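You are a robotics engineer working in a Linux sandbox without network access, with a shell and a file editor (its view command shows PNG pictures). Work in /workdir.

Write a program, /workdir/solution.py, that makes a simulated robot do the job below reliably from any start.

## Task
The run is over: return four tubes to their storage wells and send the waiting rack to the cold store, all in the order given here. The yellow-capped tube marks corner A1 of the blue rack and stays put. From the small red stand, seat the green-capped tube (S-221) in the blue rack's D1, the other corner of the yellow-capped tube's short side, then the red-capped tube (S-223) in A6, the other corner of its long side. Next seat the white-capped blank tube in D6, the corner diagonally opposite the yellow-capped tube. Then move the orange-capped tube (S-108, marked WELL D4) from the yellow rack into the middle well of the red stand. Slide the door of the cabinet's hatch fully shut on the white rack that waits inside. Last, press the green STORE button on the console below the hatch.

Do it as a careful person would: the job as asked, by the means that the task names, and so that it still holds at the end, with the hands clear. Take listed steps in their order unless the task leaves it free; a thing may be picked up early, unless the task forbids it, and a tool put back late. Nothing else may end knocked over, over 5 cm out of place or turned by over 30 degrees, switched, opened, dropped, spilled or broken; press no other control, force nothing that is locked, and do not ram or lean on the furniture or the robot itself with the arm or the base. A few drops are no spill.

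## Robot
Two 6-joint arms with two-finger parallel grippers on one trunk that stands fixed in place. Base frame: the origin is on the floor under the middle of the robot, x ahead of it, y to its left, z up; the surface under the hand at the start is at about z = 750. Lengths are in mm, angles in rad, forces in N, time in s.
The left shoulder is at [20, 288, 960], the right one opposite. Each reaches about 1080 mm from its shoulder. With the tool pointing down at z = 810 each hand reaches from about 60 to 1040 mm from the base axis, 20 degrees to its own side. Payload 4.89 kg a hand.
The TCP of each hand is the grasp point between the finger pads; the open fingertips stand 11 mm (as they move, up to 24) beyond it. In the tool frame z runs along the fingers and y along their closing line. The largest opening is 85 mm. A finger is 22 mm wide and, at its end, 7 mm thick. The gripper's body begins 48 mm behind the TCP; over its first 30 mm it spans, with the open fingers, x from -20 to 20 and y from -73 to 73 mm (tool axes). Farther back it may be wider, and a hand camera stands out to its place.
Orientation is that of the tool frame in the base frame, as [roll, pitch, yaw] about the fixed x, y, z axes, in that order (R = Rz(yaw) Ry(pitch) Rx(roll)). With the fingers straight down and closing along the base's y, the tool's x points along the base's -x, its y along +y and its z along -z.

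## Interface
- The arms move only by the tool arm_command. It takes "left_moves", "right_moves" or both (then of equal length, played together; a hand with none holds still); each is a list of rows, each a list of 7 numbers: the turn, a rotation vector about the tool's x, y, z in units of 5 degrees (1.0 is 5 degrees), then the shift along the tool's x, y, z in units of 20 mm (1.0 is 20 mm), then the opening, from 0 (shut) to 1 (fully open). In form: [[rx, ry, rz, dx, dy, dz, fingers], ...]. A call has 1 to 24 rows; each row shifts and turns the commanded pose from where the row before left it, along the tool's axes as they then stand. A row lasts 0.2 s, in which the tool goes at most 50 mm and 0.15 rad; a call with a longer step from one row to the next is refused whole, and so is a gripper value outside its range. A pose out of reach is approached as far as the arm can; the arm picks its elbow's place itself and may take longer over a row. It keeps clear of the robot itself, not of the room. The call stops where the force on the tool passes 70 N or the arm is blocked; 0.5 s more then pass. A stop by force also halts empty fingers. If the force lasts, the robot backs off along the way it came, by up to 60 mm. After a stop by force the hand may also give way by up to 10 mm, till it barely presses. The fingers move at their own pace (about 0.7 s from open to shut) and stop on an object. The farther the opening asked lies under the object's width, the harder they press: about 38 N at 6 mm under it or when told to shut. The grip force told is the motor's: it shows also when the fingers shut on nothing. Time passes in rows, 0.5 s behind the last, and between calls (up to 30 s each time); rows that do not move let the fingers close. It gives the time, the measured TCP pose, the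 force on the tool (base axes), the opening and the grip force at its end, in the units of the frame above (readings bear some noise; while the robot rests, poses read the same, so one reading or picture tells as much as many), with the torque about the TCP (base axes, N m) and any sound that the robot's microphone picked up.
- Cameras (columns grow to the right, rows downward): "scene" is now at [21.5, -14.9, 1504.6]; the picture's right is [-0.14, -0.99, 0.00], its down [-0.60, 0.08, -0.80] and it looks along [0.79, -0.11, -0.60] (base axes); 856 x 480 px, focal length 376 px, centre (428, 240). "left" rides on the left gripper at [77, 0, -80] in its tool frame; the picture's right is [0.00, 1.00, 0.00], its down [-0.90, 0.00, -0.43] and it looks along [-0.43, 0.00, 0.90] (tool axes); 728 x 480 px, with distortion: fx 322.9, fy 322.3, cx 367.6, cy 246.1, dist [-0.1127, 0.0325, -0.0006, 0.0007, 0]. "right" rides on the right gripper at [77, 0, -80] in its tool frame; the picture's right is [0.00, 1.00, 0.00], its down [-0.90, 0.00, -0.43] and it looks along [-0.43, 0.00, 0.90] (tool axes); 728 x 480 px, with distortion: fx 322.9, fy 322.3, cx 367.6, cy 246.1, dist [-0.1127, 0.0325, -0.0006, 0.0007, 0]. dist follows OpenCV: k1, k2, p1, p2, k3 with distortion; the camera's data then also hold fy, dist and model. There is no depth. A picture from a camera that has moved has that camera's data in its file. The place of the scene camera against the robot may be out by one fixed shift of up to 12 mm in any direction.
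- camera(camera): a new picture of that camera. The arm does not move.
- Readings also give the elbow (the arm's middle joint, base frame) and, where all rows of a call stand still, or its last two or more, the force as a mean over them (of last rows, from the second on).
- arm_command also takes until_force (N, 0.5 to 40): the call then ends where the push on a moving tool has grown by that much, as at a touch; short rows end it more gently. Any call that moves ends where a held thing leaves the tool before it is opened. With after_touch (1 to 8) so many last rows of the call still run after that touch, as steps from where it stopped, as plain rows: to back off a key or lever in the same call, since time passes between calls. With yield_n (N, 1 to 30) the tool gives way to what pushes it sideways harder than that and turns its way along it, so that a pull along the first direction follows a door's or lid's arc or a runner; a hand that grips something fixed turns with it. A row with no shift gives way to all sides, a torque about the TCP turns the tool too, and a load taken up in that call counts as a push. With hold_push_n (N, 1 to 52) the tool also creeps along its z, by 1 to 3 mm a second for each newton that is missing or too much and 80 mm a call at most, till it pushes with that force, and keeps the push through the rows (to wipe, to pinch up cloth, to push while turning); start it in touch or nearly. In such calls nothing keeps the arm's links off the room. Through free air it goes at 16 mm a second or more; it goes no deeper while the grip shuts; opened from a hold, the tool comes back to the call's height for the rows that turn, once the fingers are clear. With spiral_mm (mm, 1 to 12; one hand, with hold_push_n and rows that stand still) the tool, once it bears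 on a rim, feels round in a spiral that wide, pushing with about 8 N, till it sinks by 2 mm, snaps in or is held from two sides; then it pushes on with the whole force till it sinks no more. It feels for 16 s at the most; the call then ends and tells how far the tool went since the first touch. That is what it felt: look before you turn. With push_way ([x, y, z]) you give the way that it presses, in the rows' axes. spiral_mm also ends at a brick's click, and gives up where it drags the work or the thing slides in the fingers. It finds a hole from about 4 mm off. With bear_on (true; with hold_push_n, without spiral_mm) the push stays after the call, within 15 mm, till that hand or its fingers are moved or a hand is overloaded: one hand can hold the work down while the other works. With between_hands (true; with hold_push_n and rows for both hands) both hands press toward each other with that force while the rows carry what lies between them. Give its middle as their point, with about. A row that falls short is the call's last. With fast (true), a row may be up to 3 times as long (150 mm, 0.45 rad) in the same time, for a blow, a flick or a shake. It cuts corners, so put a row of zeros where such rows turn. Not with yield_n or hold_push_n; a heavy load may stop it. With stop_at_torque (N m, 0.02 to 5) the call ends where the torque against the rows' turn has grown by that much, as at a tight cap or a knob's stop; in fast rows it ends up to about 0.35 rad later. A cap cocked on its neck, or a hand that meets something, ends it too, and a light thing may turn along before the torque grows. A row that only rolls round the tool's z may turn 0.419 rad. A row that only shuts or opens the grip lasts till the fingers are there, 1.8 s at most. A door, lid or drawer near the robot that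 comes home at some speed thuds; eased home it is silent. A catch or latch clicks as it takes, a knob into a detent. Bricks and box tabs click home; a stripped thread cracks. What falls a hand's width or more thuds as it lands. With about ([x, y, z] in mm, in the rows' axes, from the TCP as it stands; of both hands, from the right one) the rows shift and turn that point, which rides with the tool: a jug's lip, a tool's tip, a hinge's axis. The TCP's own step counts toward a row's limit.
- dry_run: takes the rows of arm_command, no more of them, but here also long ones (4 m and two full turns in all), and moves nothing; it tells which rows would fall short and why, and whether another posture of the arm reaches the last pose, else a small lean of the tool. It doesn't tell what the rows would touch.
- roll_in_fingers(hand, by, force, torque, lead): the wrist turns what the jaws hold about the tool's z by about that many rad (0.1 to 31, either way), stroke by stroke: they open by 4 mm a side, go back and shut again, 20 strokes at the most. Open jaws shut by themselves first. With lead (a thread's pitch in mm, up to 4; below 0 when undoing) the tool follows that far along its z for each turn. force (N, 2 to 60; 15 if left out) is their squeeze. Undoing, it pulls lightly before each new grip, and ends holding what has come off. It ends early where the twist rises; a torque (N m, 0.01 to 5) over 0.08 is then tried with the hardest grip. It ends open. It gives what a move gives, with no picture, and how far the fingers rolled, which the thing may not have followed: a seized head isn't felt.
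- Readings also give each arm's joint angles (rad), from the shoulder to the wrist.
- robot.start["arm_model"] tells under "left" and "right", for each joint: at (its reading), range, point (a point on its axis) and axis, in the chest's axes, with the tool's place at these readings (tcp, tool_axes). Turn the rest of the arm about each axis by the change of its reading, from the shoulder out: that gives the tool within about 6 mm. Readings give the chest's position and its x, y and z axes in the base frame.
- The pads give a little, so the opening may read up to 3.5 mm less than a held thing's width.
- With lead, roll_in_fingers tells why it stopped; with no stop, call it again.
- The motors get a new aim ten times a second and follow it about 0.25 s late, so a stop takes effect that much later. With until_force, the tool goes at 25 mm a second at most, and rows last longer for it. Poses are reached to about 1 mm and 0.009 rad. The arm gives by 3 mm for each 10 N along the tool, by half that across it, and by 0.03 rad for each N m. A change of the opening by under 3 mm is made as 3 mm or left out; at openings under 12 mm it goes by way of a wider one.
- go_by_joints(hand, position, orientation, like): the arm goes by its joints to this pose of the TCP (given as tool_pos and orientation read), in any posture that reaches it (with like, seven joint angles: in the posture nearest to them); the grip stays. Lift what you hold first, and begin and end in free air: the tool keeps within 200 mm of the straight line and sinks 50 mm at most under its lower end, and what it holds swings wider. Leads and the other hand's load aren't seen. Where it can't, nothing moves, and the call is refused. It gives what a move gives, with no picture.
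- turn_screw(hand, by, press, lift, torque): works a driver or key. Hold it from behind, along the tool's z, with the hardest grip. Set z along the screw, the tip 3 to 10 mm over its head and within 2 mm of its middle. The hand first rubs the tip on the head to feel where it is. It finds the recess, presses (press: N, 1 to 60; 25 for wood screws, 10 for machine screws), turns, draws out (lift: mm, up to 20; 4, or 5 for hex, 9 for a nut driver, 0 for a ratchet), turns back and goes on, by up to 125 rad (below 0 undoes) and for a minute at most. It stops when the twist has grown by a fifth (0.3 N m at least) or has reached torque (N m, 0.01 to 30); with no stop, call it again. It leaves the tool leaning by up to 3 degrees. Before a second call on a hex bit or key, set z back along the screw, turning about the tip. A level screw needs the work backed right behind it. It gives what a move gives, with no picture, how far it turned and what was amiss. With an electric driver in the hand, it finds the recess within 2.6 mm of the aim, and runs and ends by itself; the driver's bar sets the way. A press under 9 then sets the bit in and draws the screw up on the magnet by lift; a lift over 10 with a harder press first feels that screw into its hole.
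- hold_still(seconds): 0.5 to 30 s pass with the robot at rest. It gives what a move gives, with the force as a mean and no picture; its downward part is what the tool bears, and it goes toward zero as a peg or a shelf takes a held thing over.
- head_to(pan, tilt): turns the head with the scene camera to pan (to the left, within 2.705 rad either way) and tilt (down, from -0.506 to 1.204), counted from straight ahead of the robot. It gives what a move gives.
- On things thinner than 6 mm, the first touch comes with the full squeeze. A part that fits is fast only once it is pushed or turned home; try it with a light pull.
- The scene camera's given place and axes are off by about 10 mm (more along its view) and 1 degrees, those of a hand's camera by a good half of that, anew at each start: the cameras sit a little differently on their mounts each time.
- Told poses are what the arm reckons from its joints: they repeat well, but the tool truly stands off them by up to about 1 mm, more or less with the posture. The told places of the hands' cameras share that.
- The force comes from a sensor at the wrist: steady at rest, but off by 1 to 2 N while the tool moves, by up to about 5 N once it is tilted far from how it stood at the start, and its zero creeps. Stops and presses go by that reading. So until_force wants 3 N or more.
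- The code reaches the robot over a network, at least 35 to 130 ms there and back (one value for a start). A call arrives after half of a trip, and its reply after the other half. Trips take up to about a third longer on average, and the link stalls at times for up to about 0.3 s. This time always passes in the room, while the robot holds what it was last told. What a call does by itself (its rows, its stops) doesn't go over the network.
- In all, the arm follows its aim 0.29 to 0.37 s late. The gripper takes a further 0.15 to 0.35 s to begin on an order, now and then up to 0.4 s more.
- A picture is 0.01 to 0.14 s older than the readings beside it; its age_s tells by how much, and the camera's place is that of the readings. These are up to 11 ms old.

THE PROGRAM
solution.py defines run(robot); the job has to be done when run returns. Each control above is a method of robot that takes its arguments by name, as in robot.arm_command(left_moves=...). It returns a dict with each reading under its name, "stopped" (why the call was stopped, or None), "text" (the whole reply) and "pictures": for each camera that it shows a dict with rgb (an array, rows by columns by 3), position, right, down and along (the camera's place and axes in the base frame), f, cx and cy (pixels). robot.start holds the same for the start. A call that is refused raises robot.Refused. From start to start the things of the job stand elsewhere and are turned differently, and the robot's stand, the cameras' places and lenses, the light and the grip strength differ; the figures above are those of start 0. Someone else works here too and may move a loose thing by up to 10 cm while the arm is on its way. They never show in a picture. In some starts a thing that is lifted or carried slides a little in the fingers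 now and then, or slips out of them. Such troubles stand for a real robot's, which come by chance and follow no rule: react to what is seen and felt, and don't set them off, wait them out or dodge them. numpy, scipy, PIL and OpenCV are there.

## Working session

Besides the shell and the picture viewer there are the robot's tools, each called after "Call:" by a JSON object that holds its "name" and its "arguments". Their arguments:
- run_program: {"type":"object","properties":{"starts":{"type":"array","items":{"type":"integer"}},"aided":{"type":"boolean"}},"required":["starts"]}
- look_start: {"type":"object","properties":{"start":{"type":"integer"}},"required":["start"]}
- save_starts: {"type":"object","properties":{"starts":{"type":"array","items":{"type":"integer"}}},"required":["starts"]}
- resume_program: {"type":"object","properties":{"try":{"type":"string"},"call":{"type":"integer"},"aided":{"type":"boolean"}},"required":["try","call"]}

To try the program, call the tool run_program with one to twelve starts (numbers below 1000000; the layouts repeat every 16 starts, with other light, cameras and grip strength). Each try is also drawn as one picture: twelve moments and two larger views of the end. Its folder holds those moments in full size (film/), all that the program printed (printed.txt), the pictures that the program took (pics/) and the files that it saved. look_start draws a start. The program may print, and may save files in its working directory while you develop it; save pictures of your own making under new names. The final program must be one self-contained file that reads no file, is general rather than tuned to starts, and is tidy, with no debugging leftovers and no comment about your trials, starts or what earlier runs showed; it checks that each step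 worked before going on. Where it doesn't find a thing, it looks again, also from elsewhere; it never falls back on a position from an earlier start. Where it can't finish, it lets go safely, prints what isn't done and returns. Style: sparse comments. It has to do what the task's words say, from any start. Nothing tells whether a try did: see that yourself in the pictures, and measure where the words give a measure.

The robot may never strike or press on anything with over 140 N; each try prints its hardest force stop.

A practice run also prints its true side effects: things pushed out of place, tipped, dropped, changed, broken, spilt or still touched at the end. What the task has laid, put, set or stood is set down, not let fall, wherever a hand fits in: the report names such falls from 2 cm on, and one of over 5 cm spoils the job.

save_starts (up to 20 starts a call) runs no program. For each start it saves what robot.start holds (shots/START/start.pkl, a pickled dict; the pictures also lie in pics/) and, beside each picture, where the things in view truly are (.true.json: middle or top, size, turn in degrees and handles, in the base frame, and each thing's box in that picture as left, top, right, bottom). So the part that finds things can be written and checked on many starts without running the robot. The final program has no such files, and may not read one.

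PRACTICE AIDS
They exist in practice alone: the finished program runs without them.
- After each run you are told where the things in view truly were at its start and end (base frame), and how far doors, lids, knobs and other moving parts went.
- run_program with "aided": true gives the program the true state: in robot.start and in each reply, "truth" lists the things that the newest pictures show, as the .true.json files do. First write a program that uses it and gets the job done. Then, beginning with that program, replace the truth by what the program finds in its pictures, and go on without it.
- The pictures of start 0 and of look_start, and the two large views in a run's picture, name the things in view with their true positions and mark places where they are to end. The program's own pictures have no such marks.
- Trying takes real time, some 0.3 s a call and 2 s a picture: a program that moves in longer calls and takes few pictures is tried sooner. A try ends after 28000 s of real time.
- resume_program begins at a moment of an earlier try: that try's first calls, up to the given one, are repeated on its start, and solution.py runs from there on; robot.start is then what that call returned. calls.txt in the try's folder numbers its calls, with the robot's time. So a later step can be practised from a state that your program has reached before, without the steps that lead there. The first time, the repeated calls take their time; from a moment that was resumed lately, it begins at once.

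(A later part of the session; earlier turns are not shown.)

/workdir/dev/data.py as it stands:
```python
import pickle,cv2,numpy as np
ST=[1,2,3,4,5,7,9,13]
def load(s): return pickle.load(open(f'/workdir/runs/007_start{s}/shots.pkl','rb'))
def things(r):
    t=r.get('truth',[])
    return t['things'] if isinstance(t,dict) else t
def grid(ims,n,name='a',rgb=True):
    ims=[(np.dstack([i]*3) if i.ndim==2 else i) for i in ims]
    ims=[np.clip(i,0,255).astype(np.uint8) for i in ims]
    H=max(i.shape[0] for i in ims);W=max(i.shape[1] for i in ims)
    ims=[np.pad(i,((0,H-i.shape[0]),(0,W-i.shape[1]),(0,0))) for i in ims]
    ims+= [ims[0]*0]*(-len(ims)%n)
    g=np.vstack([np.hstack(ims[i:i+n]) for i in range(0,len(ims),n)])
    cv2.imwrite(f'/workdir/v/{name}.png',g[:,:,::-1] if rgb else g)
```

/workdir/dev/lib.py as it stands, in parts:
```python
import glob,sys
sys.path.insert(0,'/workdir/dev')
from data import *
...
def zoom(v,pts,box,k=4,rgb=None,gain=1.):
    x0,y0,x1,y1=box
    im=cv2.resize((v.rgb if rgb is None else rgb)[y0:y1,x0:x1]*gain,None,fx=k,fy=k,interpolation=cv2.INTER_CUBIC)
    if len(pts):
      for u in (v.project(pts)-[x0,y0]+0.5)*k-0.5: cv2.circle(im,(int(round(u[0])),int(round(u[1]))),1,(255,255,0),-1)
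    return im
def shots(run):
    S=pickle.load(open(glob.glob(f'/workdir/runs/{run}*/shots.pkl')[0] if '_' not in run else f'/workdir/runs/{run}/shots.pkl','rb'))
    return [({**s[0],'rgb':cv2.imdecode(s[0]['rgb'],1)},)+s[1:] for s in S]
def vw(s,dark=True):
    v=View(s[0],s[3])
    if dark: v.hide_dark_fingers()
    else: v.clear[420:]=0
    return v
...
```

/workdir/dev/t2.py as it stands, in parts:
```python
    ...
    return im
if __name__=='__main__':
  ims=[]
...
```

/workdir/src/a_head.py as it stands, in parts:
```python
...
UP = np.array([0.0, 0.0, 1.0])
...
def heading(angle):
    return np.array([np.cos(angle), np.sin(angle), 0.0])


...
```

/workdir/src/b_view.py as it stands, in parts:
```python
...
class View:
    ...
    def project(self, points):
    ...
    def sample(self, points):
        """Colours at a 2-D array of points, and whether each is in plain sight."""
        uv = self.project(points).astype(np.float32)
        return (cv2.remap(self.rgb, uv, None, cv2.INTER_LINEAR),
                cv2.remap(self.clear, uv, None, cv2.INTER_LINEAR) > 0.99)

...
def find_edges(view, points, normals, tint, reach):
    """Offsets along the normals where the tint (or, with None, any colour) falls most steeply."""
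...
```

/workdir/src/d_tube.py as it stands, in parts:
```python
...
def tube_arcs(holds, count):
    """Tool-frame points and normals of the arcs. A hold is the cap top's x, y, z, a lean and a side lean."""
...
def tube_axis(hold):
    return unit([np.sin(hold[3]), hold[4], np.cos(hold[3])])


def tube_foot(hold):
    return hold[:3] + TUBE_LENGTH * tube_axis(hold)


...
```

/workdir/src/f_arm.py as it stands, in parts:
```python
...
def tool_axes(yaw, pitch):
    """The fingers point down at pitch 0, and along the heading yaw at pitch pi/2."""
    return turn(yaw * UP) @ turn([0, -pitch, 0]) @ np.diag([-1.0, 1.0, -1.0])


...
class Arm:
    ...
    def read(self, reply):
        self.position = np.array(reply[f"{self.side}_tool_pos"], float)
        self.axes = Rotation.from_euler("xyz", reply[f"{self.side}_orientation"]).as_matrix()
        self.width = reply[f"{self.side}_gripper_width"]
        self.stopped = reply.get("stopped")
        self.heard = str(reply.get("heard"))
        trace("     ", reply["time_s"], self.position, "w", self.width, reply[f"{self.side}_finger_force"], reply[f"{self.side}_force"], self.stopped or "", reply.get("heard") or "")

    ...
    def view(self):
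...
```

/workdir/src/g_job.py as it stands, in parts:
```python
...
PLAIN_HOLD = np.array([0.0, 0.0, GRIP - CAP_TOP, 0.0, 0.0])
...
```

Call:
{"name": "run_program", "arguments": {"starts": [3,5,7,9], "aided": true}}

```text
start 3: the program ran to its end; ended at 191 s after 144 calls; force stops 0; side effects: none; picture: runs/015_start3/film.png
truly, at the start (base frame, mm): sample tube middle [470.0, 218.0, 775.0], turned -90.0 degrees; blue rack well d-one top [588.0, -8.0, 753.0], turned 166.0 degrees; blue rack well a-six top [488.0, -38.0, 753.0], turned 166.0 degrees; blue rack well d-six top [501.0, 14.0, 753.0], turned 166.0 degrees; small tube stand centre well top [470.0, 190.0, 753.0], turned -90.0 degrees; hatch sliding door middle [1067.0, -21.0, 1283.0], slid to 142.0 (shut 0.0, open 232.0); store button middle [818.0, 335.0, 799.0], slid to -0.0 (shut 0.0, open 3.0); expired sample tube middle [575.0, -60.0, 775.0], turned 178.0 degrees; clear guard door middle [651.0, 611.0, 1416.0], turned to 0.0 degrees (shut 0.0, open 60.0)
truly, at the end (base frame, mm): sample tube middle [588.0, -7.0, 775.0], turned -90.0 degrees; blue rack well d-one top [588.0, -8.0, 753.0], turned 165.0 degrees; sample tube middle [487.0, -38.0, 775.0], turned -91.0 degrees; blue rack well a-six top [488.0, -37.0, 753.0], turned 165.0 degrees; blank tube middle [501.0, 16.0, 775.0], turned -89.0 degrees; blue rack well d-six top [501.0, 15.0, 753.0], turned 165.0 degrees; sample tube middle [471.0, 190.0, 775.0], turned -90.0 degrees; small tube stand centre well top [470.0, 190.0, 753.0], turned -90.0 degrees; hatch sliding door middle [1067.0, -21.0, 1283.0], slid to 142.0 (shut 0.0, open 232.0); store button middle [818.0, 335.0, 799.0], slid to -0.0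 (shut 0.0, open 3.0); expired sample tube middle [575.0, -60.0, 775.0], turned 177.0 degrees; tube cap middle [471.0, 190.0, 797.0], turned -90.0 degrees; small tube stand middle [470.0, 190.0, 762.0], turned -90.0 degrees; vortexer mode dial middle [632.0, 342.0, 817.0], turned to 0.0 degrees (shut 0.0, open 90.0); tube rack middle [610.0, 130.0, 763.0], turned -90.0 degrees; tube cap middle [501.0, 16.0, 797.0], turned -89.0 degrees
truly, parts that move: hatch sliding door slides from 0 (shut) to 232 (open) mm: 142 at the start, 142 to 142 on the way, 142 at the end; store button slides from 0 (shut) to 3 (open) mm: -0 at the start, -0 to -0 on the way, -0 at the end; clear guard door turns from 0 (shut) to 60 (open) degrees: 0 at the start, 0 to 0 on the way, 0 at the end; warmer temperature dial turns from 0 (shut) to 180 (open) degrees: 0 at the start, 0 to 0 on the way, 0 at the end; warmer start button slides from 0 (shut) to 3 (open) mm: -0 at the start, -0 to -0 on the way, -0 at the end; vortexer mode dial turns from 0 (shut) to 90 (open) degrees: 0 at the start, 0 to 0 on the way, 0 at the end; vortexer cup slides from 0 (shut) to 3 (open) mm: -0 at the start, -0 to -0 on the way, -0 at the end
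The green tube: the blue rack isn't where it was seen.
The red tube: the red stand isn't where it was seen.
The red tube: the blue rack isn't where it was seen.
All steps are done.

start 5: the program ran to its end; ended at 257 s after 183 calls; force stops 0; side effects: none; picture: runs/015_start5/film.png
truly, at the start (base frame, mm): sample tube middle [470.0, 218.0, 775.0], turned -90.0 degrees; blue rack well d-one top [483.0, 39.0, 753.0], turned -107.0 degrees; sample tube middle [470.0, 162.0, 775.0], turned -90.0 degrees; blue rack well a-six top [507.0, -63.0, 753.0], turned -107.0 degrees; blank tube middle [470.0, 190.0, 775.0], turned -90.0 degrees; blue rack well d-six top [456.0, -47.0, 753.0], turned -107.0 degrees; small tube stand centre well top [470.0, 190.0, 753.0], turned -90.0 degrees; hatch sliding door middle [1067.0, -21.0, 1283.0], slid to 142.0 (shut 0.0, open 232.0); store button middle [818.0, 335.0, 799.0], slid to -0.0 (shut 0.0, open 3.0); expired sample tube middle [534.0, 23.0, 775.0], turned -95.0 degrees; clear guard door middle [651.0, 611.0, 1416.0], turned to 0.0 degrees (shut 0.0, open 60.0)
truly, at the end (base frame, mm): sample tube middle [483.0, 38.0, 775.0], turned -90.0 degrees; blue rack well d-one top [483.0, 39.0, 753.0], turned -107.0 degrees; sample tube middle [508.0, -63.0, 775.0], turned -90.0 degrees; blue rack well a-six top [508.0, -63.0, 753.0], turned -107.0 degrees; blank tube middle [360.0, 65.0, 757.0], turned -174.0 degrees; blue rack well d-six top [456.0, -47.0, 753.0], turned -107.0 degrees; sample tube middle [583.0, 175.0, 775.0], turned -90.0 degrees; small tube stand centre well top [470.0, 190.0, 753.0], turned -90.0 degrees; hatch sliding door middle [1067.0, -21.0, 1283.0], slid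 to 142.0 (shut 0.0, open 232.0); store button middle [818.0, 335.0, 799.0], slid to -0.0 (shut 0.0, open 3.0); expired sample tube middle [534.0, 23.0, 775.0], turned -95.0 degrees; tube cap middle [359.0, 87.0, 757.0], turned -174.0 degrees; tube cap middle [483.0, 38.0, 797.0], turned -90.0 degrees; small tube stand middle [470.0, 190.0, 762.0], turned -90.0 degrees; tube cap middle [534.0, 23.0, 797.0], turned -95.0 degrees; tube rack middle [495.0, -12.0, 763.0], turned -107.0 degrees
truly, parts that move: hatch sliding door slides from 0 (shut) to 232 (open) mm: 142 at the start, 142 to 142 on the way, 142 at the end; store button slides from 0 (shut) to 3 (open) mm: -0 at the start, -0 to -0 on the way, -0 at the end; clear guard door turns from 0 (shut) to 60 (open) degrees: 0 at the start, 0 to 0 on the way, 0 at the end; warmer temperature dial turns from 0 (shut) to 180 (open) degrees: 0 at the start, 0 to 0 on the way, 0 at the end; vortexer mode dial turns from 0 (shut) to 90 (open) degrees: 0 at the start, 0 to 0 on the way, 0 at the end
The green tube: the blue rack isn't where it was seen.
The red tube: the red stand isn't where it was seen.
The red tube: the blue rack isn't where it was seen.
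The white tube: the blue rack isn't where it was seen.
The white tube: the tube stopped short of the well's floor.
The white tube: the tube stopped short of the well's floor.
The white tube: the tube stopped short of the well's floor.
The white tube: the tube stopped short of the well's floor.
The white tube: the tube stopped short of the well's floor.
The white tube: the tube stopped short of the well's floor.
The white tube: the tube stopped short of the well's floor.
Traceback (most recent call last):
  File "solution.py", line 1141, in run
    step()
    ~~~~^^
  File "solution.py", line 1133, in <lambda>
    ("white tube to D6", lambda: job.transfer("white", job.stand, job.blue, lambda: job.corner_well(-1, -1))),
                                 ~~~~~~~~~~~~^^^^^^^^^^^^^^^^^^^^^^^^^^^^^^^^^^^^^^^^^^^^^^^^^^^^^^^^^^^^^^^
  File "solution.py", line 1179, in transfer
    real_transfer(self, colour, *args)
    ~~~~~~~~~~~~~^^^^^^^^^^^^^^^^^^^^^
  File "solution.py", line 944, in transfer
    raise trouble
  File "solution.py", line 935, in transfer
    self.seat(target, well)
    ~~~~~~~~~^^^^^^^^^^^^^^
  File "solution.py", line 1198, in seat
    real_seat(self, holder, well)
    ~~~~~~~~~^^^^^^^^^^^^^^^^^^^^
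  File "solution.py", line 906, in seat
    raise Failed("the tube stopped short of the well's floor")
<run_path>.Failed: the tube stopped short of the well's floor
Stopped: the tube stopped short of the well's floor. Not done: white tube to D6, orange tube to the stand, shut the hatch, press STORE.

start 7: the program ran to its end; ended at 229 s after 171 calls; force stops 0; side effects: none; picture: runs/015_start7/film.png
truly, at the start (base frame, mm): blue rack well d-one top [603.0, -264.0, 753.0], turned -176.0 degrees; sample tube middle [470.0, -138.0, 775.0], turned -90.0 degrees; blue rack well a-six top [517.0, -324.0, 753.0], turned -176.0 degrees; blue rack well d-six top [513.0, -271.0, 753.0], turned -176.0 degrees; small tube stand centre well top [470.0, -110.0, 753.0], turned -90.0 degrees; hatch sliding door middle [1067.0, -321.0, 1283.0], slid to 142.0 (shut 0.0, open 232.0); store button middle [818.0, 35.0, 799.0], slid to -0.0 (shut 0.0, open 3.0); expired sample tube middle [607.0, -318.0, 775.0], turned -164.0 degrees; clear guard door middle [650.0, 311.0, 1416.0], turned to 0.0 degrees (shut 0.0, open 60.0)
truly, at the end (base frame, mm): sample tube middle [604.0, -267.0, 775.0], turned -89.0 degrees; blue rack well d-one top [604.0, -267.0, 753.0], turned -177.0 degrees; sample tube middle [518.0, -326.0, 775.0], turned -89.0 degrees; blue rack well a-six top [517.0, -326.0, 753.0], turned -177.0 degrees; blue rack well d-six top [514.0, -272.0, 753.0], turned -177.0 degrees; sample tube middle [470.0, -111.0, 775.0], turned -91.0 degrees; small tube stand centre well top [470.0, -110.0, 753.0], turned -90.0 degrees; hatch sliding door middle [1067.0, -321.0, 1283.0], slid to 142.0 (shut 0.0, open 232.0); store button middle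 [818.0, 35.0, 799.0], slid to -0.0 (shut 0.0, open 3.0); expired sample tube middle [607.0, -321.0, 775.0], turned -164.0 degrees; tube cap middle [470.0, -111.0, 797.0], turned -91.0 degrees; small tube stand middle [470.0, -110.0, 762.0], turned -90.0 degrees; tube cap middle [514.0, -273.0, 797.0], turned -89.0 degrees; tube rack middle [610.0, -170.0, 763.0], turned -90.0 degrees; tube cap middle [604.0, -267.0, 797.0], turned -89.0 degrees; tube cap middle [518.0, -326.0, 797.0], turned -89.0 degrees
truly, parts that move: hatch sliding door slides from 0 (shut) to 232 (open) mm: 142 at the start, 142 to 142 on the way, 142 at the end; store button slides from 0 (shut) to 3 (open) mm: -0 at the start, -0 to -0 on the way, -0 at the end; clear guard door turns from 0 (shut) to 60 (open) degrees: 0 at the start, 0 to 0 on the way, 0 at the end; warmer temperature dial turns from 0 (shut) to 180 (open) degrees: 0 at the start, 0 to 0 on the way, 0 at the end; warmer start button slides from 0 (shut) to 3 (open) mm: -0 at the start, -0 to -0 on the way, -0 at the end; scan button slides from 0 (shut) to 3 (open) mm: -0 at the start, -0 to -0 on the way, -0 at the end; vortexer mode dial turns from 0 (shut) to 90 (open) degrees: 0 at the start, 0 to 0 on the way, 0 at the end
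The green tube: the blue rack isn't where it was seen.
The green tube: the tube stopped short of the well's floor.
The red tube: the red stand isn't where it was seen.
The white tube: the red stand isn't where it was seen.
The white tube: the blue rack isn't where it was seen.
The orange tube: the yellow rack isn't where it was seen.
All steps are done.

start 9: the program ran to its end; ended at 212 s after 171 calls; force stops 0; side effects: none; picture: runs/015_start9/film.png
truly, at the start (base frame, mm): sample tube middle [470.0, 218.0, 775.0], turned -90.0 degrees; blue rack well d-one top [558.0, -79.0, 753.0], turned 53.0 degrees; blue rack well a-six top [570.0, 25.0, 753.0], turned 53.0 degrees; blank tube middle [470.0, 190.0, 775.0], turned -90.0 degrees; blue rack well d-six top [613.0, -8.0, 753.0], turned 53.0 degrees; small tube stand centre well top [470.0, 190.0, 753.0], turned -90.0 degrees; hatch sliding door middle [1067.0, -21.0, 1283.0], slid to 142.0 (shut 0.0, open 232.0); store button middle [818.0, 335.0, 799.0], slid to -0.0 (shut 0.0, open 3.0); expired sample tube middle [515.0, -46.0, 775.0], turned 65.0 degrees; clear guard door middle [651.0, 611.0, 1416.0], turned to 0.0 degrees (shut 0.0, open 60.0)
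truly, at the end (base frame, mm): sample tube middle [558.0, -78.0, 775.0], turned -91.0 degrees; blue rack well d-one top [558.0, -78.0, 753.0], turned 52.0 degrees; sample tube middle [570.0, 27.0, 775.0], turned -91.0 degrees; blue rack well a-six top [570.0, 27.0, 753.0], turned 52.0 degrees; blank tube middle [613.0, -6.0, 775.0], turned -90.0 degrees; blue rack well d-six top [613.0, -6.0, 753.0], turned 52.0 degrees; sample tube middle [471.0, 190.0, 775.0], turned -100.0 degrees; small tube stand centre well top [470.0, 190.0, 753.0], turned -90.0 degrees; hatch sliding door middle [1067.0, -21.0, 1283.0], slid to 142.0 (shut 0.0, open 232.0); store button middle [818.0, 335.0, 799.0], slid to -0.0 (shut 0.0, open 3.0); expired sample tube middle [516.0, -45.0, 775.0], turned 65.0 degrees; tube cap middle [471.0, 190.0, 797.0], turned -100.0 degrees; small tube stand middle [470.0, 190.0, 762.0], turned -90.0 degrees; vortexer mode dial middle [632.0, 342.0, 817.0], turned to 0.0 degrees (shut 0.0, open 90.0); tube rack middle [610.0, 130.0, 763.0], turned -90.0 degrees; tube cap middle [570.0, 27.0, 797.0], turned -91.0 degrees
truly, parts that move: hatch sliding door slides from 0 (shut) to 232 (open) mm: 142 at the start, 142 to 142 on the way, 142 at the end; store button slides from 0 (shut) to 3 (open) mm: -0 at the start, -0 to -0 on the way, -0 at the end; clear guard door turns from 0 (shut) to 60 (open) degrees: 0 at the start, 0 to 0 on the way, 0 at the end; warmer temperature dial turns from 0 (shut) to 180 (open) degrees: 0 at the start, 0 to 0 on the way, 0 at the end; warmer start button slides from 0 (shut) to 3 (open) mm: -0 at the start, -0 to -0 on the way, -0 at the end; scan button slides from 0 (shut) to 3 (open) mm: -0 at the start, -0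 to -0 on the way, -0 at the end; vortexer mode dial turns from 0 (shut) to 90 (open) degrees: 0 at the start, 0 to 0 on the way, 0 at the end; vortexer cup slides from 0 (shut) to 3 (open) mm: -0 at the start, -0 to -0 on the way, -0 at the end
The green tube: the red stand isn't where it was seen.
The green tube: the tube stopped short of the well's floor.
The red tube: the red stand isn't where it was seen.
The red tube: the blue rack isn't where it was seen.
The white tube: the red stand isn't where it was seen.
The white tube: the blue rack isn't where it was seen.
The orange tube: the yellow rack isn't where it was seen.
The orange tube: the red stand isn't where it was seen.
All steps are done.
```

```bash
cd /workdir; for s in 3 5 7 9; do echo == $s; grep -E "^(COLOUR|CROOKED|hold|seated|FAILED|miss)" runs/015_start$s/log.txt | cut -c1-110 | awk '{printf "%s | ", $0} /^seated|^FAILED/{print ""}'; done; grep -n -A40 "COLOUR white" runs/015_start5/log.txt | cut -c1-130 | tail -32
```

```text
== 3
COLOUR green | CROOKED 0.18 9.79 0.62 | hold [1.79, 0.39, 11.54, -0.05, -0.0] 0.8 | FAILED the blue rack isn't where it was seen | 
hold [2.35, 0.58, 9.17, 0.16, -0.01] 1.0 | miss [-0.54, 9.56] | hold [1.73, 0.65, 10.59, 0.17, -0.01] 1.0 | miss [-0.37, -0.46] | seated 3.92 | 
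COLOUR red | FAILED the red stand isn't where it was seen | 
CROOKED -0.16 4.85 -3.16 | hold [-0.28, 1.05, 3.54, -0.05, 0.0] 0.0 | FAILED the blue rack isn't where it was seen | 
hold [-1.31, 0.77, 5.15, -0.16, -0.01] 1.0 | miss [-1.64, -6.28] | hold [-1.94, 0.36, 6.01, -0.16, -0.01] 1.0 | miss [0.03, -0.13] | seated 3.71 | 
COLOUR white | CROOKED 0.23 13.75 -2.61 | hold [2.3, 0.82, 12.54, 0.19, -0.0] 1.0 | miss [-0.48, 12.68] | hold [1.21, 0.34, 13.88, 0.21, -0.01] 1.0 | miss [-0.06, -1.06] | seated 5.41 | 
COLOUR orange | CROOKED 0.11 1.66 2.18 | hold [1.14, 0.4, 4.16, 0.12, -0.01] 1.0 | miss [-0.03, 6.48] | hold [1.36, 0.63, 4.01, 0.12, -0.01] 1.0 | miss [-0.08, 0.26] | seated 2.91 | 
== 5
COLOUR green | CROOKED -0.28 1.23 2.86 | hold [1.45, 0.99, 8.03, -0.11, 0.0] 0.0 | FAILED the blue rack isn't where it was seen | 
hold [1.96, 0.89, 8.02, -0.25, -0.0] 1.0 | miss [-0.39, -5.76] | hold [2.46, 1.19, 7.0, -0.26, -0.01] 1.0 | miss [-0.65, -0.03] | seated 0.45 | 
COLOUR red | FAILED the red stand isn't where it was seen | 
CROOKED 0.17 3.52 3.82 | hold [2.22, 0.22, 4.88, 0.18, -0.0] 1.0 | FAILED the blue rack isn't where it was seen | 
hold [2.46, 0.6, 5.46, 0.18, -0.01] 1.0 | miss [-1.22, 0.3] | seated 3.0 | 
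COLOUR white | CROOKED -0.02 11.67 3.27 | hold [-0.34, 0.96, 1.82, -0.39, 0.0] 0.4 | FAILED the blue rack isn't where it was seen | 
hold [2.71, 1.65, 13.66, -0.6, 0.01] 0.67 | miss [-1.33, -3.18] | hold [4.44, 1.05, 20.62, -0.57, 0.01] 0.87 | miss [-0.6, 7.78] | hold [4.66, 0.95, 21.62, -0.57, 0.01] 0.87 | miss [0.37, -0.21] | seated 14.32 | 
FAILED the tube stopped short of the well's floor | 
hold [4.63, 0.61, 21.65, -0.57, 0.01] 0.87 | miss [-1.84, 0.07] | seated 14.24 | 
FAILED the tube stopped short of the well's floor | 
hold [4.6, 1.19, 21.32, -0.57, 0.01] 0.87 | miss [-1.49, 0.52] | seated 14.24 | 
FAILED the tube stopped short of the well's floor | 
hold [4.77, 0.87, 20.85, -0.57, 0.01] 0.8 | miss [-2.05, 0.45] | seated 14.98 | 
FAILED the tube stopped short of the well's floor | 
hold [5.02, 1.01, 21.0, -0.57, 0.01] 0.8 | miss [-2.08, 0.1] | seated 14.65 | 
FAILED the tube stopped short of the well's floor | 
hold [5.45, 1.06, 20.98, -0.57, 0.01] 0.8 | miss [-1.56, 1.11] | seated 14.91 | 
FAILED the tube stopped short of the well's floor | 
hold [5.7, 1.01, 20.53, -0.57, 0.01] 0.8 | miss [-1.92, 0.23] | seated 15.29 | 
FAILED the tube stopped short of the well's floor | 
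== 7
COLOUR green | CROOKED 0.05 13.42 2.58 | hold [-1.85, 0.23, -2.48, -0.07, -0.0] 0.4 | FAILED the blue rack isn't where it was seen | 
hold [-1.84, 2.0, -6.08, -0.02, -0.01] 0.4 | miss [-2.73, -0.95] | hold [2.25, 1.06, -2.7, 0.24, -0.01] 1.0 | miss [0.5, -17.34] | hold [4.98, 1.03, 9.4, 0.06, -0.02] 1.0 | miss [0.68, 1.79] | hold [5.92, 0.93, 11.03, 0.03, -0.02] 1.0 | miss [-0.65, 0.81] | seated 29.85 | 
FAILED the tube stopped short of the well's floor | 
hold [6.23, 0.7, 10.6, 0.02, -0.01] 1.0 | miss [-1.0, 1.66] | seated 7.61 | 
COLOUR red | FAILED the red stand isn't where it was seen | 
CROOKED 0.02 4.7 0.5 | hold [0.94, -1.6, 7.68, 0.02, 0.01] 1.0 | miss [-0.47, -3.11] | seated 2.61 | 
COLOUR white | FAILED the red stand isn't where it was seen | 
CROOKED 0.04 5.39 2.33 | hold [2.01, -1.28, 8.52, -0.01, 0.0] 0.67 | FAILED the blue rack isn't where it was seen | 
hold [2.35, -0.3, 6.93, 0.03, 0.0] 0.93 | miss [-3.26, -3.15] | hold [2.68, -0.25, 6.9, 0.03, 0.01] 1.0 | miss [-0.12, -0.07] | seated 4.3 | 
COLOUR orange | FAILED the yellow rack isn't where it was seen | 
CROOKED -0.13 13.1 -0.0 | hold [0.98, -0.58, 13.02, -0.14, 0.01] 1.0 | miss [0.12, 5.82] | hold [0.7, -0.92, 14.02, -0.14, 0.01] 1.0 | miss [-0.26, 0.36] | seated 5.0 | 
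== 9
COLOUR green | FAILED the red stand isn't where it was seen | 
CROOKED 0.17 3.71 -0.54 | hold [2.21, -0.55, 1.23, 0.13, 0.0] 1.0 | miss [0.14, 7.6] | hold [0.82, -0.61, 3.15, 0.14, 0.01] 1.0 | miss [-0.38, -0.38] | seated 28.5 | 
FAILED the tube stopped short of the well's floor | 
hold [0.54, -0.6, 4.04, 0.15, 0.01] 1.0 | miss [0.0, -1.06] | seated 4.85 | 
COLOUR red | FAILED the red stand isn't where it was seen | 
CROOKED 0.25 8.28 -2.82 | hold [1.19, -0.21, 7.53, 0.2, -0.0] 1.0 | FAILED the blue rack isn't where it was seen | 
hold [-0.4, -0.46, 9.48, 0.22, -0.0] 0.93 | miss [-0.25, -0.52] | seated 5.03 | 
COLOUR white | FAILED the red stand isn't where it was seen | 
CROOKED -0.14 10.87 -1.6 | hold [-0.14, -0.56, 11.11, -0.16, 0.0] 0.6 | FAILED the blue rack isn't where it was seen | 
hold [-0.46, -0.73, 11.69, -0.16, 0.01] 1.0 | miss [-0.11, -0.28] | seated 4.3 | 
COLOUR orange | FAILED the yellow rack isn't where it was seen | 
CROOKED 0.1 13.7 -0.06 | hold [1.95, -0.35, 14.28, 0.08, 0.0] 1.0 | FAILED the red stand isn't where it was seen | 
hold [1.39, -0.37, 15.56, 0.1, 0.0] 1.0 | miss [-0.36, -0.16] | seated 3.21 | 
158-      130.4 [468.6, 194.8, 843.5] w 29.6 0.1 [-0.6, -0.3, -0.4]  
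159-      131.3 [468.7, 194.7, 843.6] w 29.6 0.0 [-0.3, 0.0, -0.4]  
160-      133.4 [468.5, 195.1, 816.6] w 29.6 0.1 [-0.4, 0.0, -0.1]  
161-      134.8 [468.5, 195.2, 816.7] w 13.5 37.2 [-0.4, -0.2, -0.5]  
162-      135.9 [468.5, 195.3, 885.8] w 13.5 37.0 [-0.4, -0.1, -0.8]  
163-      136.8 [468.4, 195.1, 885.7] w 13.5 36.4 [-0.9, -0.1, -0.6]  
164-      138.5 [493.8, 28.7, 884.5] w 13.5 36.7 [-0.5, 0.0, -0.3]  
165-   pic 29
166-  fit blue rack [493.88, -11.08, 1.28, -0.13] 542 577 236.33 0.94
167-cap blue rack yellow 20 [0.0, 1.0]
168-SHOVE blue rack [-22.72, 47.24, -0.05]
169-      140.9 [430.7, 2.5, 861.6] w 13.5 36.4 [0.0, -0.4, -0.1]  
170-      142.4 [430.6, 3.4, 840.9] w 13.5 36.5 [-0.2, -0.3, -0.2]  
171-   pic 30
172-hold [-0.34, 0.96, 1.82, -0.39, 0.0] 0.4
173-  fit blue rack [469.31, 34.14, 1.27, -0.07] 140 385 65.06 0.09
174-FAILED the blue rack isn't where it was seen
175-      144.2 [430.7, 3.8, 885.5] w 13.5 37.5 [-0.6, 0.0, -0.5]  
176-      145.6 [470.7, 76.5, 885.4] w 13.5 37.1 [-0.2, -0.4, 0.0]  
177-   pic 31
178-  fit blue rack [494.43, -10.71, 1.28, 0.18] 457 476 198.65 0.96
179-      148.1 [494.4, 29.4, 885.6] w 13.5 36.7 [-0.6, -0.1, -0.8]  
180-   pic 32
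181-  fit blue rack [494.07, -11.09, 1.28, -0.18] 540 590 236.21 0.88
182-cap blue rack yellow 20 [0.0, 1.0]
183-      150.8 [456.7, -64.9, 857.5] w 13.5 36.8 [-0.3, 0.0, -0.4]  
184-      152.6 [456.8, -45.8, 840.7] w 13.5 37.3 [0.1, -0.9, 0.1]  
185-   pic 33
186-hold [2.71, 1.65, 13.66, -0.6, 0.01] 0.67
187-  fit blue rack [492.68, -11.18, 1.28, -0.14] 155 171 39.25 0.94
188-miss [-1.33, -3.18]
189-      154.5 [455.6, -36.8, 848.3] w 13.5 36.8 [0.2, -0.5, 0.0]  
```

```bash
cd /workdir && cat > dev/t10.py <<'E'
import sys,re; sys.path.insert(0,'/workdir/dev')
from lib import *
def cases(runs):
    out=[]
    for r in runs:
        S=shots(r); L=open(f'/workdir/runs/{r}/log.txt').read().split('\n'); true=None
        for i,l in enumerate(L):
            if l.startswith('COLOUR') or l.startswith('====='): col=l.split()[1]; true=PLAIN_HOLD
            if l.startswith('CROOKED'):
                p,u,f=map(float,l.split()[1:])
                # cap top relative to TCP, in the pitched tool frame
                rel=-(u+2.5)*UP-(f-12*p)*heading(0)
                true=np.r_[rel@tool_axes(0,p),p,0]
            if l.startswith('hold'):
                k=int([m for m in L[i-3:i] if 'pic' in m][-1].split()[1])
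                bad=any('FAILED' in m and 'where it was' in m for m in L[i:i+3])
                out.append((r,col,S[k],true,np.array(eval(l[5:l.index(']')+1])),bad))
    return out
def show(s,hold,true=None):
    v=vw(s); pts=tube_arcs(hold,9)[0][0]@s[2].T+s[1]
    return zoom(v,pts,(300,190,440,420),2)
if __name__=='__main__':
    C=cases(['015_start5','015_start7'])
    sel=[c for c in C if c[1]=='white' and '5' in c[0][-1]][:4]+[c for c in C if c[1]=='green' and c[0][-1]=='7'][:6]
    for c in sel: print(c[0],c[1],c[3],c[4],c[5])
    grid([show(c[2],c[4]) for c in sel],5)
E
python dev/t10.py
```

```text
015_start5 white [ 3.23  0.   14.24 -0.02  0.  ] [-0.34  0.96  1.82 -0.39  0.  ] True
015_start5 white [ 3.23  0.   14.24 -0.02  0.  ] [ 2.71  1.65 13.66 -0.6   0.01] False
015_start5 white [ 3.23  0.   14.24 -0.02  0.  ] [ 4.44  1.05 20.62 -0.57  0.01] False
015_start5 white [ 3.23  0.   14.24 -0.02  0.  ] [ 4.66  0.95 21.62 -0.57  0.01] False
015_start7 green [ 2.77  0.   15.8   0.05  0.  ] [-1.85  0.23 -2.48 -0.07 -0.  ] True
015_start7 green [ 2.77  0.   15.8   0.05  0.  ] [-1.84  2.   -6.08 -0.02 -0.01] False
015_start7 green [ 2.77  0.   15.8   0.05  0.  ] [ 2.25  1.06 -2.7   0.24 -0.01] False
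015_start7 green [ 2.77  0.   15.8   0.05  0.  ] [ 4.98  1.03  9.4   0.06 -0.02] False
015_start7 green [ 2.77  0.   15.8   0.05  0.  ] [ 5.92  0.93 11.03  0.03 -0.02] False
015_start7 green [ 2.77  0.   15.8   0.05  0.  ] [ 6.23  0.7  10.6   0.02 -0.01] False
```

View /workdir/v/a.png

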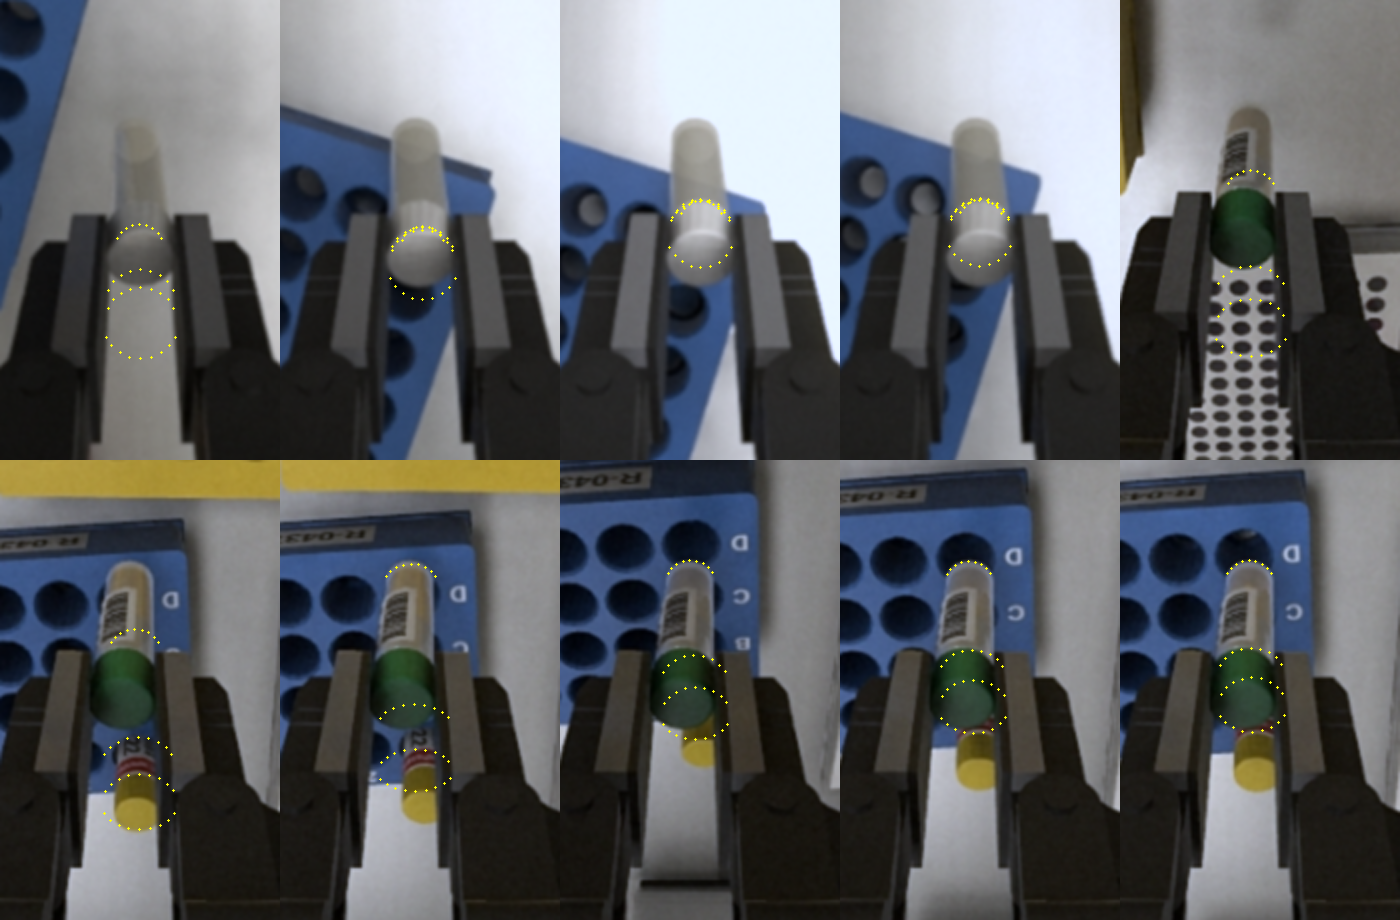

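```bash
cd /workdir && cat > dev/t11.py <<'E'
import sys,re,os,time; sys.path.insert(0,'/workdir/dev')
from t10 import *
import lib
runs=[os.path.basename(d) for d in sorted(glob.glob('/workdir/runs/015_*')+glob.glob('/workdir/runs/016_*')*('16' in sys.argv)+glob.glob('/workdir/runs/011_*')+glob.glob('/workdir/runs/010_*'))]
f='/tmp/cases%d.pkl'%len(runs)
if not os.path.exists(f): pickle.dump(cases(runs),open(f,'wb'))
C=pickle.load(open(f,'rb'))
if len(sys.argv)>1 and sys.argv[1]!='-': exec(open(sys.argv[1]).read())
E=[];bad=[];t0=time.time()
for c in C:
    r,col,s,true,old,off=c
    v=vw(s); h,q=fit_hold(v,s[1],s[2])
    d=tube_foot(h)-tube_foot(true); a=tube_axis(true)
    e=[d@np.array([a[2],0,-a[0]]),d[1],d@a,h[3]-true[3]]
    E.append(e+[r[:3]!='010' and r[:3]!='011',off])
    if abs(e[0])>2.2 or abs(e[2])>4 or abs(e[3])>0.05 or q<0.7: print(r,col,'off' if off else '',true[[0,2,3]],h,np.array(e),'%.2f'%q); bad.append(show(s,h))
E=np.array(E,float); print(len(E),(time.time()-t0)/len(E))
for k in (0,1):
    m=(E[:,4]==k)&(E[:,5]==0); print('crooked' if k else 'plain',m.sum(),'mean',E[m,:4].mean(0),'sd',E[m,:4].std(0),'max',np.abs(E[m,:4]).max(0))
if bad: grid(bad[:15],5)
E
cat > dev/fh.py <<'E'
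PRIOR=float(os.environ.get('PRIOR',0.006)); SZ=float(os.environ.get('SZ',8)); SAT=float(os.environ.get('SAT',20))
def fit_hold(view, position, axes):
    """How a tube sits in the fingers, and the share of its foot's edge that fits."""
    def to_base(points):
        return points @ axes.T + position

    spread = np.array([1.5, 1.5, SZ, 0.15, 0.01])
    shifts = np.meshgrid(np.arange(-7, 7.1, 0.7), 0, np.arange(-6, 19, 1.5), np.radians(np.arange(-24, 25, 1.0)), 0)
    shifts = np.column_stack([shift.ravel() for shift in shifts])
    best = (-np.inf, None)
    for sideways in (-1.2, 0.0, 1.2):
        holds = PLAIN_HOLD + shifts + [0, sideways, 0, 0, 0]
        points, normals = tube_arcs(holds, 7)
        inside, outside = (view.sample(to_base(points + k * normals))[0] for k in (-0.8, 0.8))
        step = norm(inside - outside, axis=2)
        step[:, :7] = np.maximum(0.5 * step[:, :7], 1.7 * (inside[:, :7].min(2) - outside[:, :7].min(2)))
        score = (step / (step + SAT)).mean(1) - PRIOR * norm((holds - PLAIN_HOLD) / spread, axis=1)
        if score.max() > best[0]:
            best = (score.max(), holds[score.argmax()])

    hold, count = best[1], 15
    for reach in (1.6, 1.0):
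        points, normals = (a[0] for a in tube_arcs(hold, count))
        offsets, fall, _ = find_edges(view, to_base(points), normals @ axes.T, None, reach)
        rays = view.rays(view.project(to_base(points + offsets[:, None] * normals))) @ view.axes.T @ axes
        eye = (view.position - position) @ axes

        def errors(hold):
            points, normals = (a[0] for a in tube_arcs(hold, count))
            axis = tube_axis(hold)
            seen = eye + rays * ((points - eye) @ axis / (rays @ axis))[:, None]
            return ((seen - points) * normals).sum(1)

        for _ in range(2):
            weights = np.minimum(fall / 15, 1) / np.sqrt(1 + (errors(hold) / 0.6) ** 2)
            hold = least_squares(lambda h: np.r_[errors(h) * weights, (h - PLAIN_HOLD) / spread], hold, x_scale=spread).x
    return hold, np.mean((np.abs(errors(hold)) < 0.8)[:count] & (fall[:count] > 8))
E
time python dev/t11.py dev/fh.py
```

```text
015_start3 green off [ 0.69 12.37  0.18] [-0.08  1.33 -8.08 -0.22 -0.01] [-16.06   1.06 -24.08  -0.4 ] 0.80
015_start5 green off [ 4.95  5.3  -0.28] [ 1.2   0.91  9.22 -0.29 -0.  ] [-2.84  0.69  4.79 -0.01] 0.93
015_start5 green  [ 4.95  5.3  -0.28] [ 1.41  0.85  8.69 -0.25 -0.  ] [-0.93  0.65  4.21  0.03] 1.00
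015_start5 white off [ 3.23 14.24 -0.02] [ 0.43  0.93  1.67 -0.42  0.  ] [-21.95   1.03 -16.3   -0.4 ] 0.80
015_start7 green off [ 2.77 15.8   0.05] [-0.54 -0.4  -2.43 -0.2  -0.  ] [-14.3   -0.63 -19.85  -0.25] 0.73
015_start7 white  [2.16 7.81 0.04] [ 0.16 -0.37  1.16  0.15  0.  ] [ 3.6  -0.15 -7.02  0.11] 0.93
015_start9 green  [-1.49  6.56  0.17] [ 2.27 -0.54  0.84  0.13  0.  ] [ 2.8  -0.3  -5.03 -0.04] 1.00
015_start9 white off [-1.79 13.25 -0.14] [-0.76 -0.59 11.94 -0.16  0.  ] [ 0.01 -0.51 -1.45 -0.02] 0.60
110 0.6212730234319513
plain 64 mean [ 0.3   0.05 -0.1   0.  ] sd [0.4  0.6  0.63 0.01] max [1.15 1.59 1.94 0.02]
crooked 36 mean [0.44 0.03 0.06 0.01] sd [1.07 0.55 2.23 0.03] max [3.6  1.35 7.02 0.11]
real	1m14.576s
user	1m5.534s
sys	0m8.061s
```

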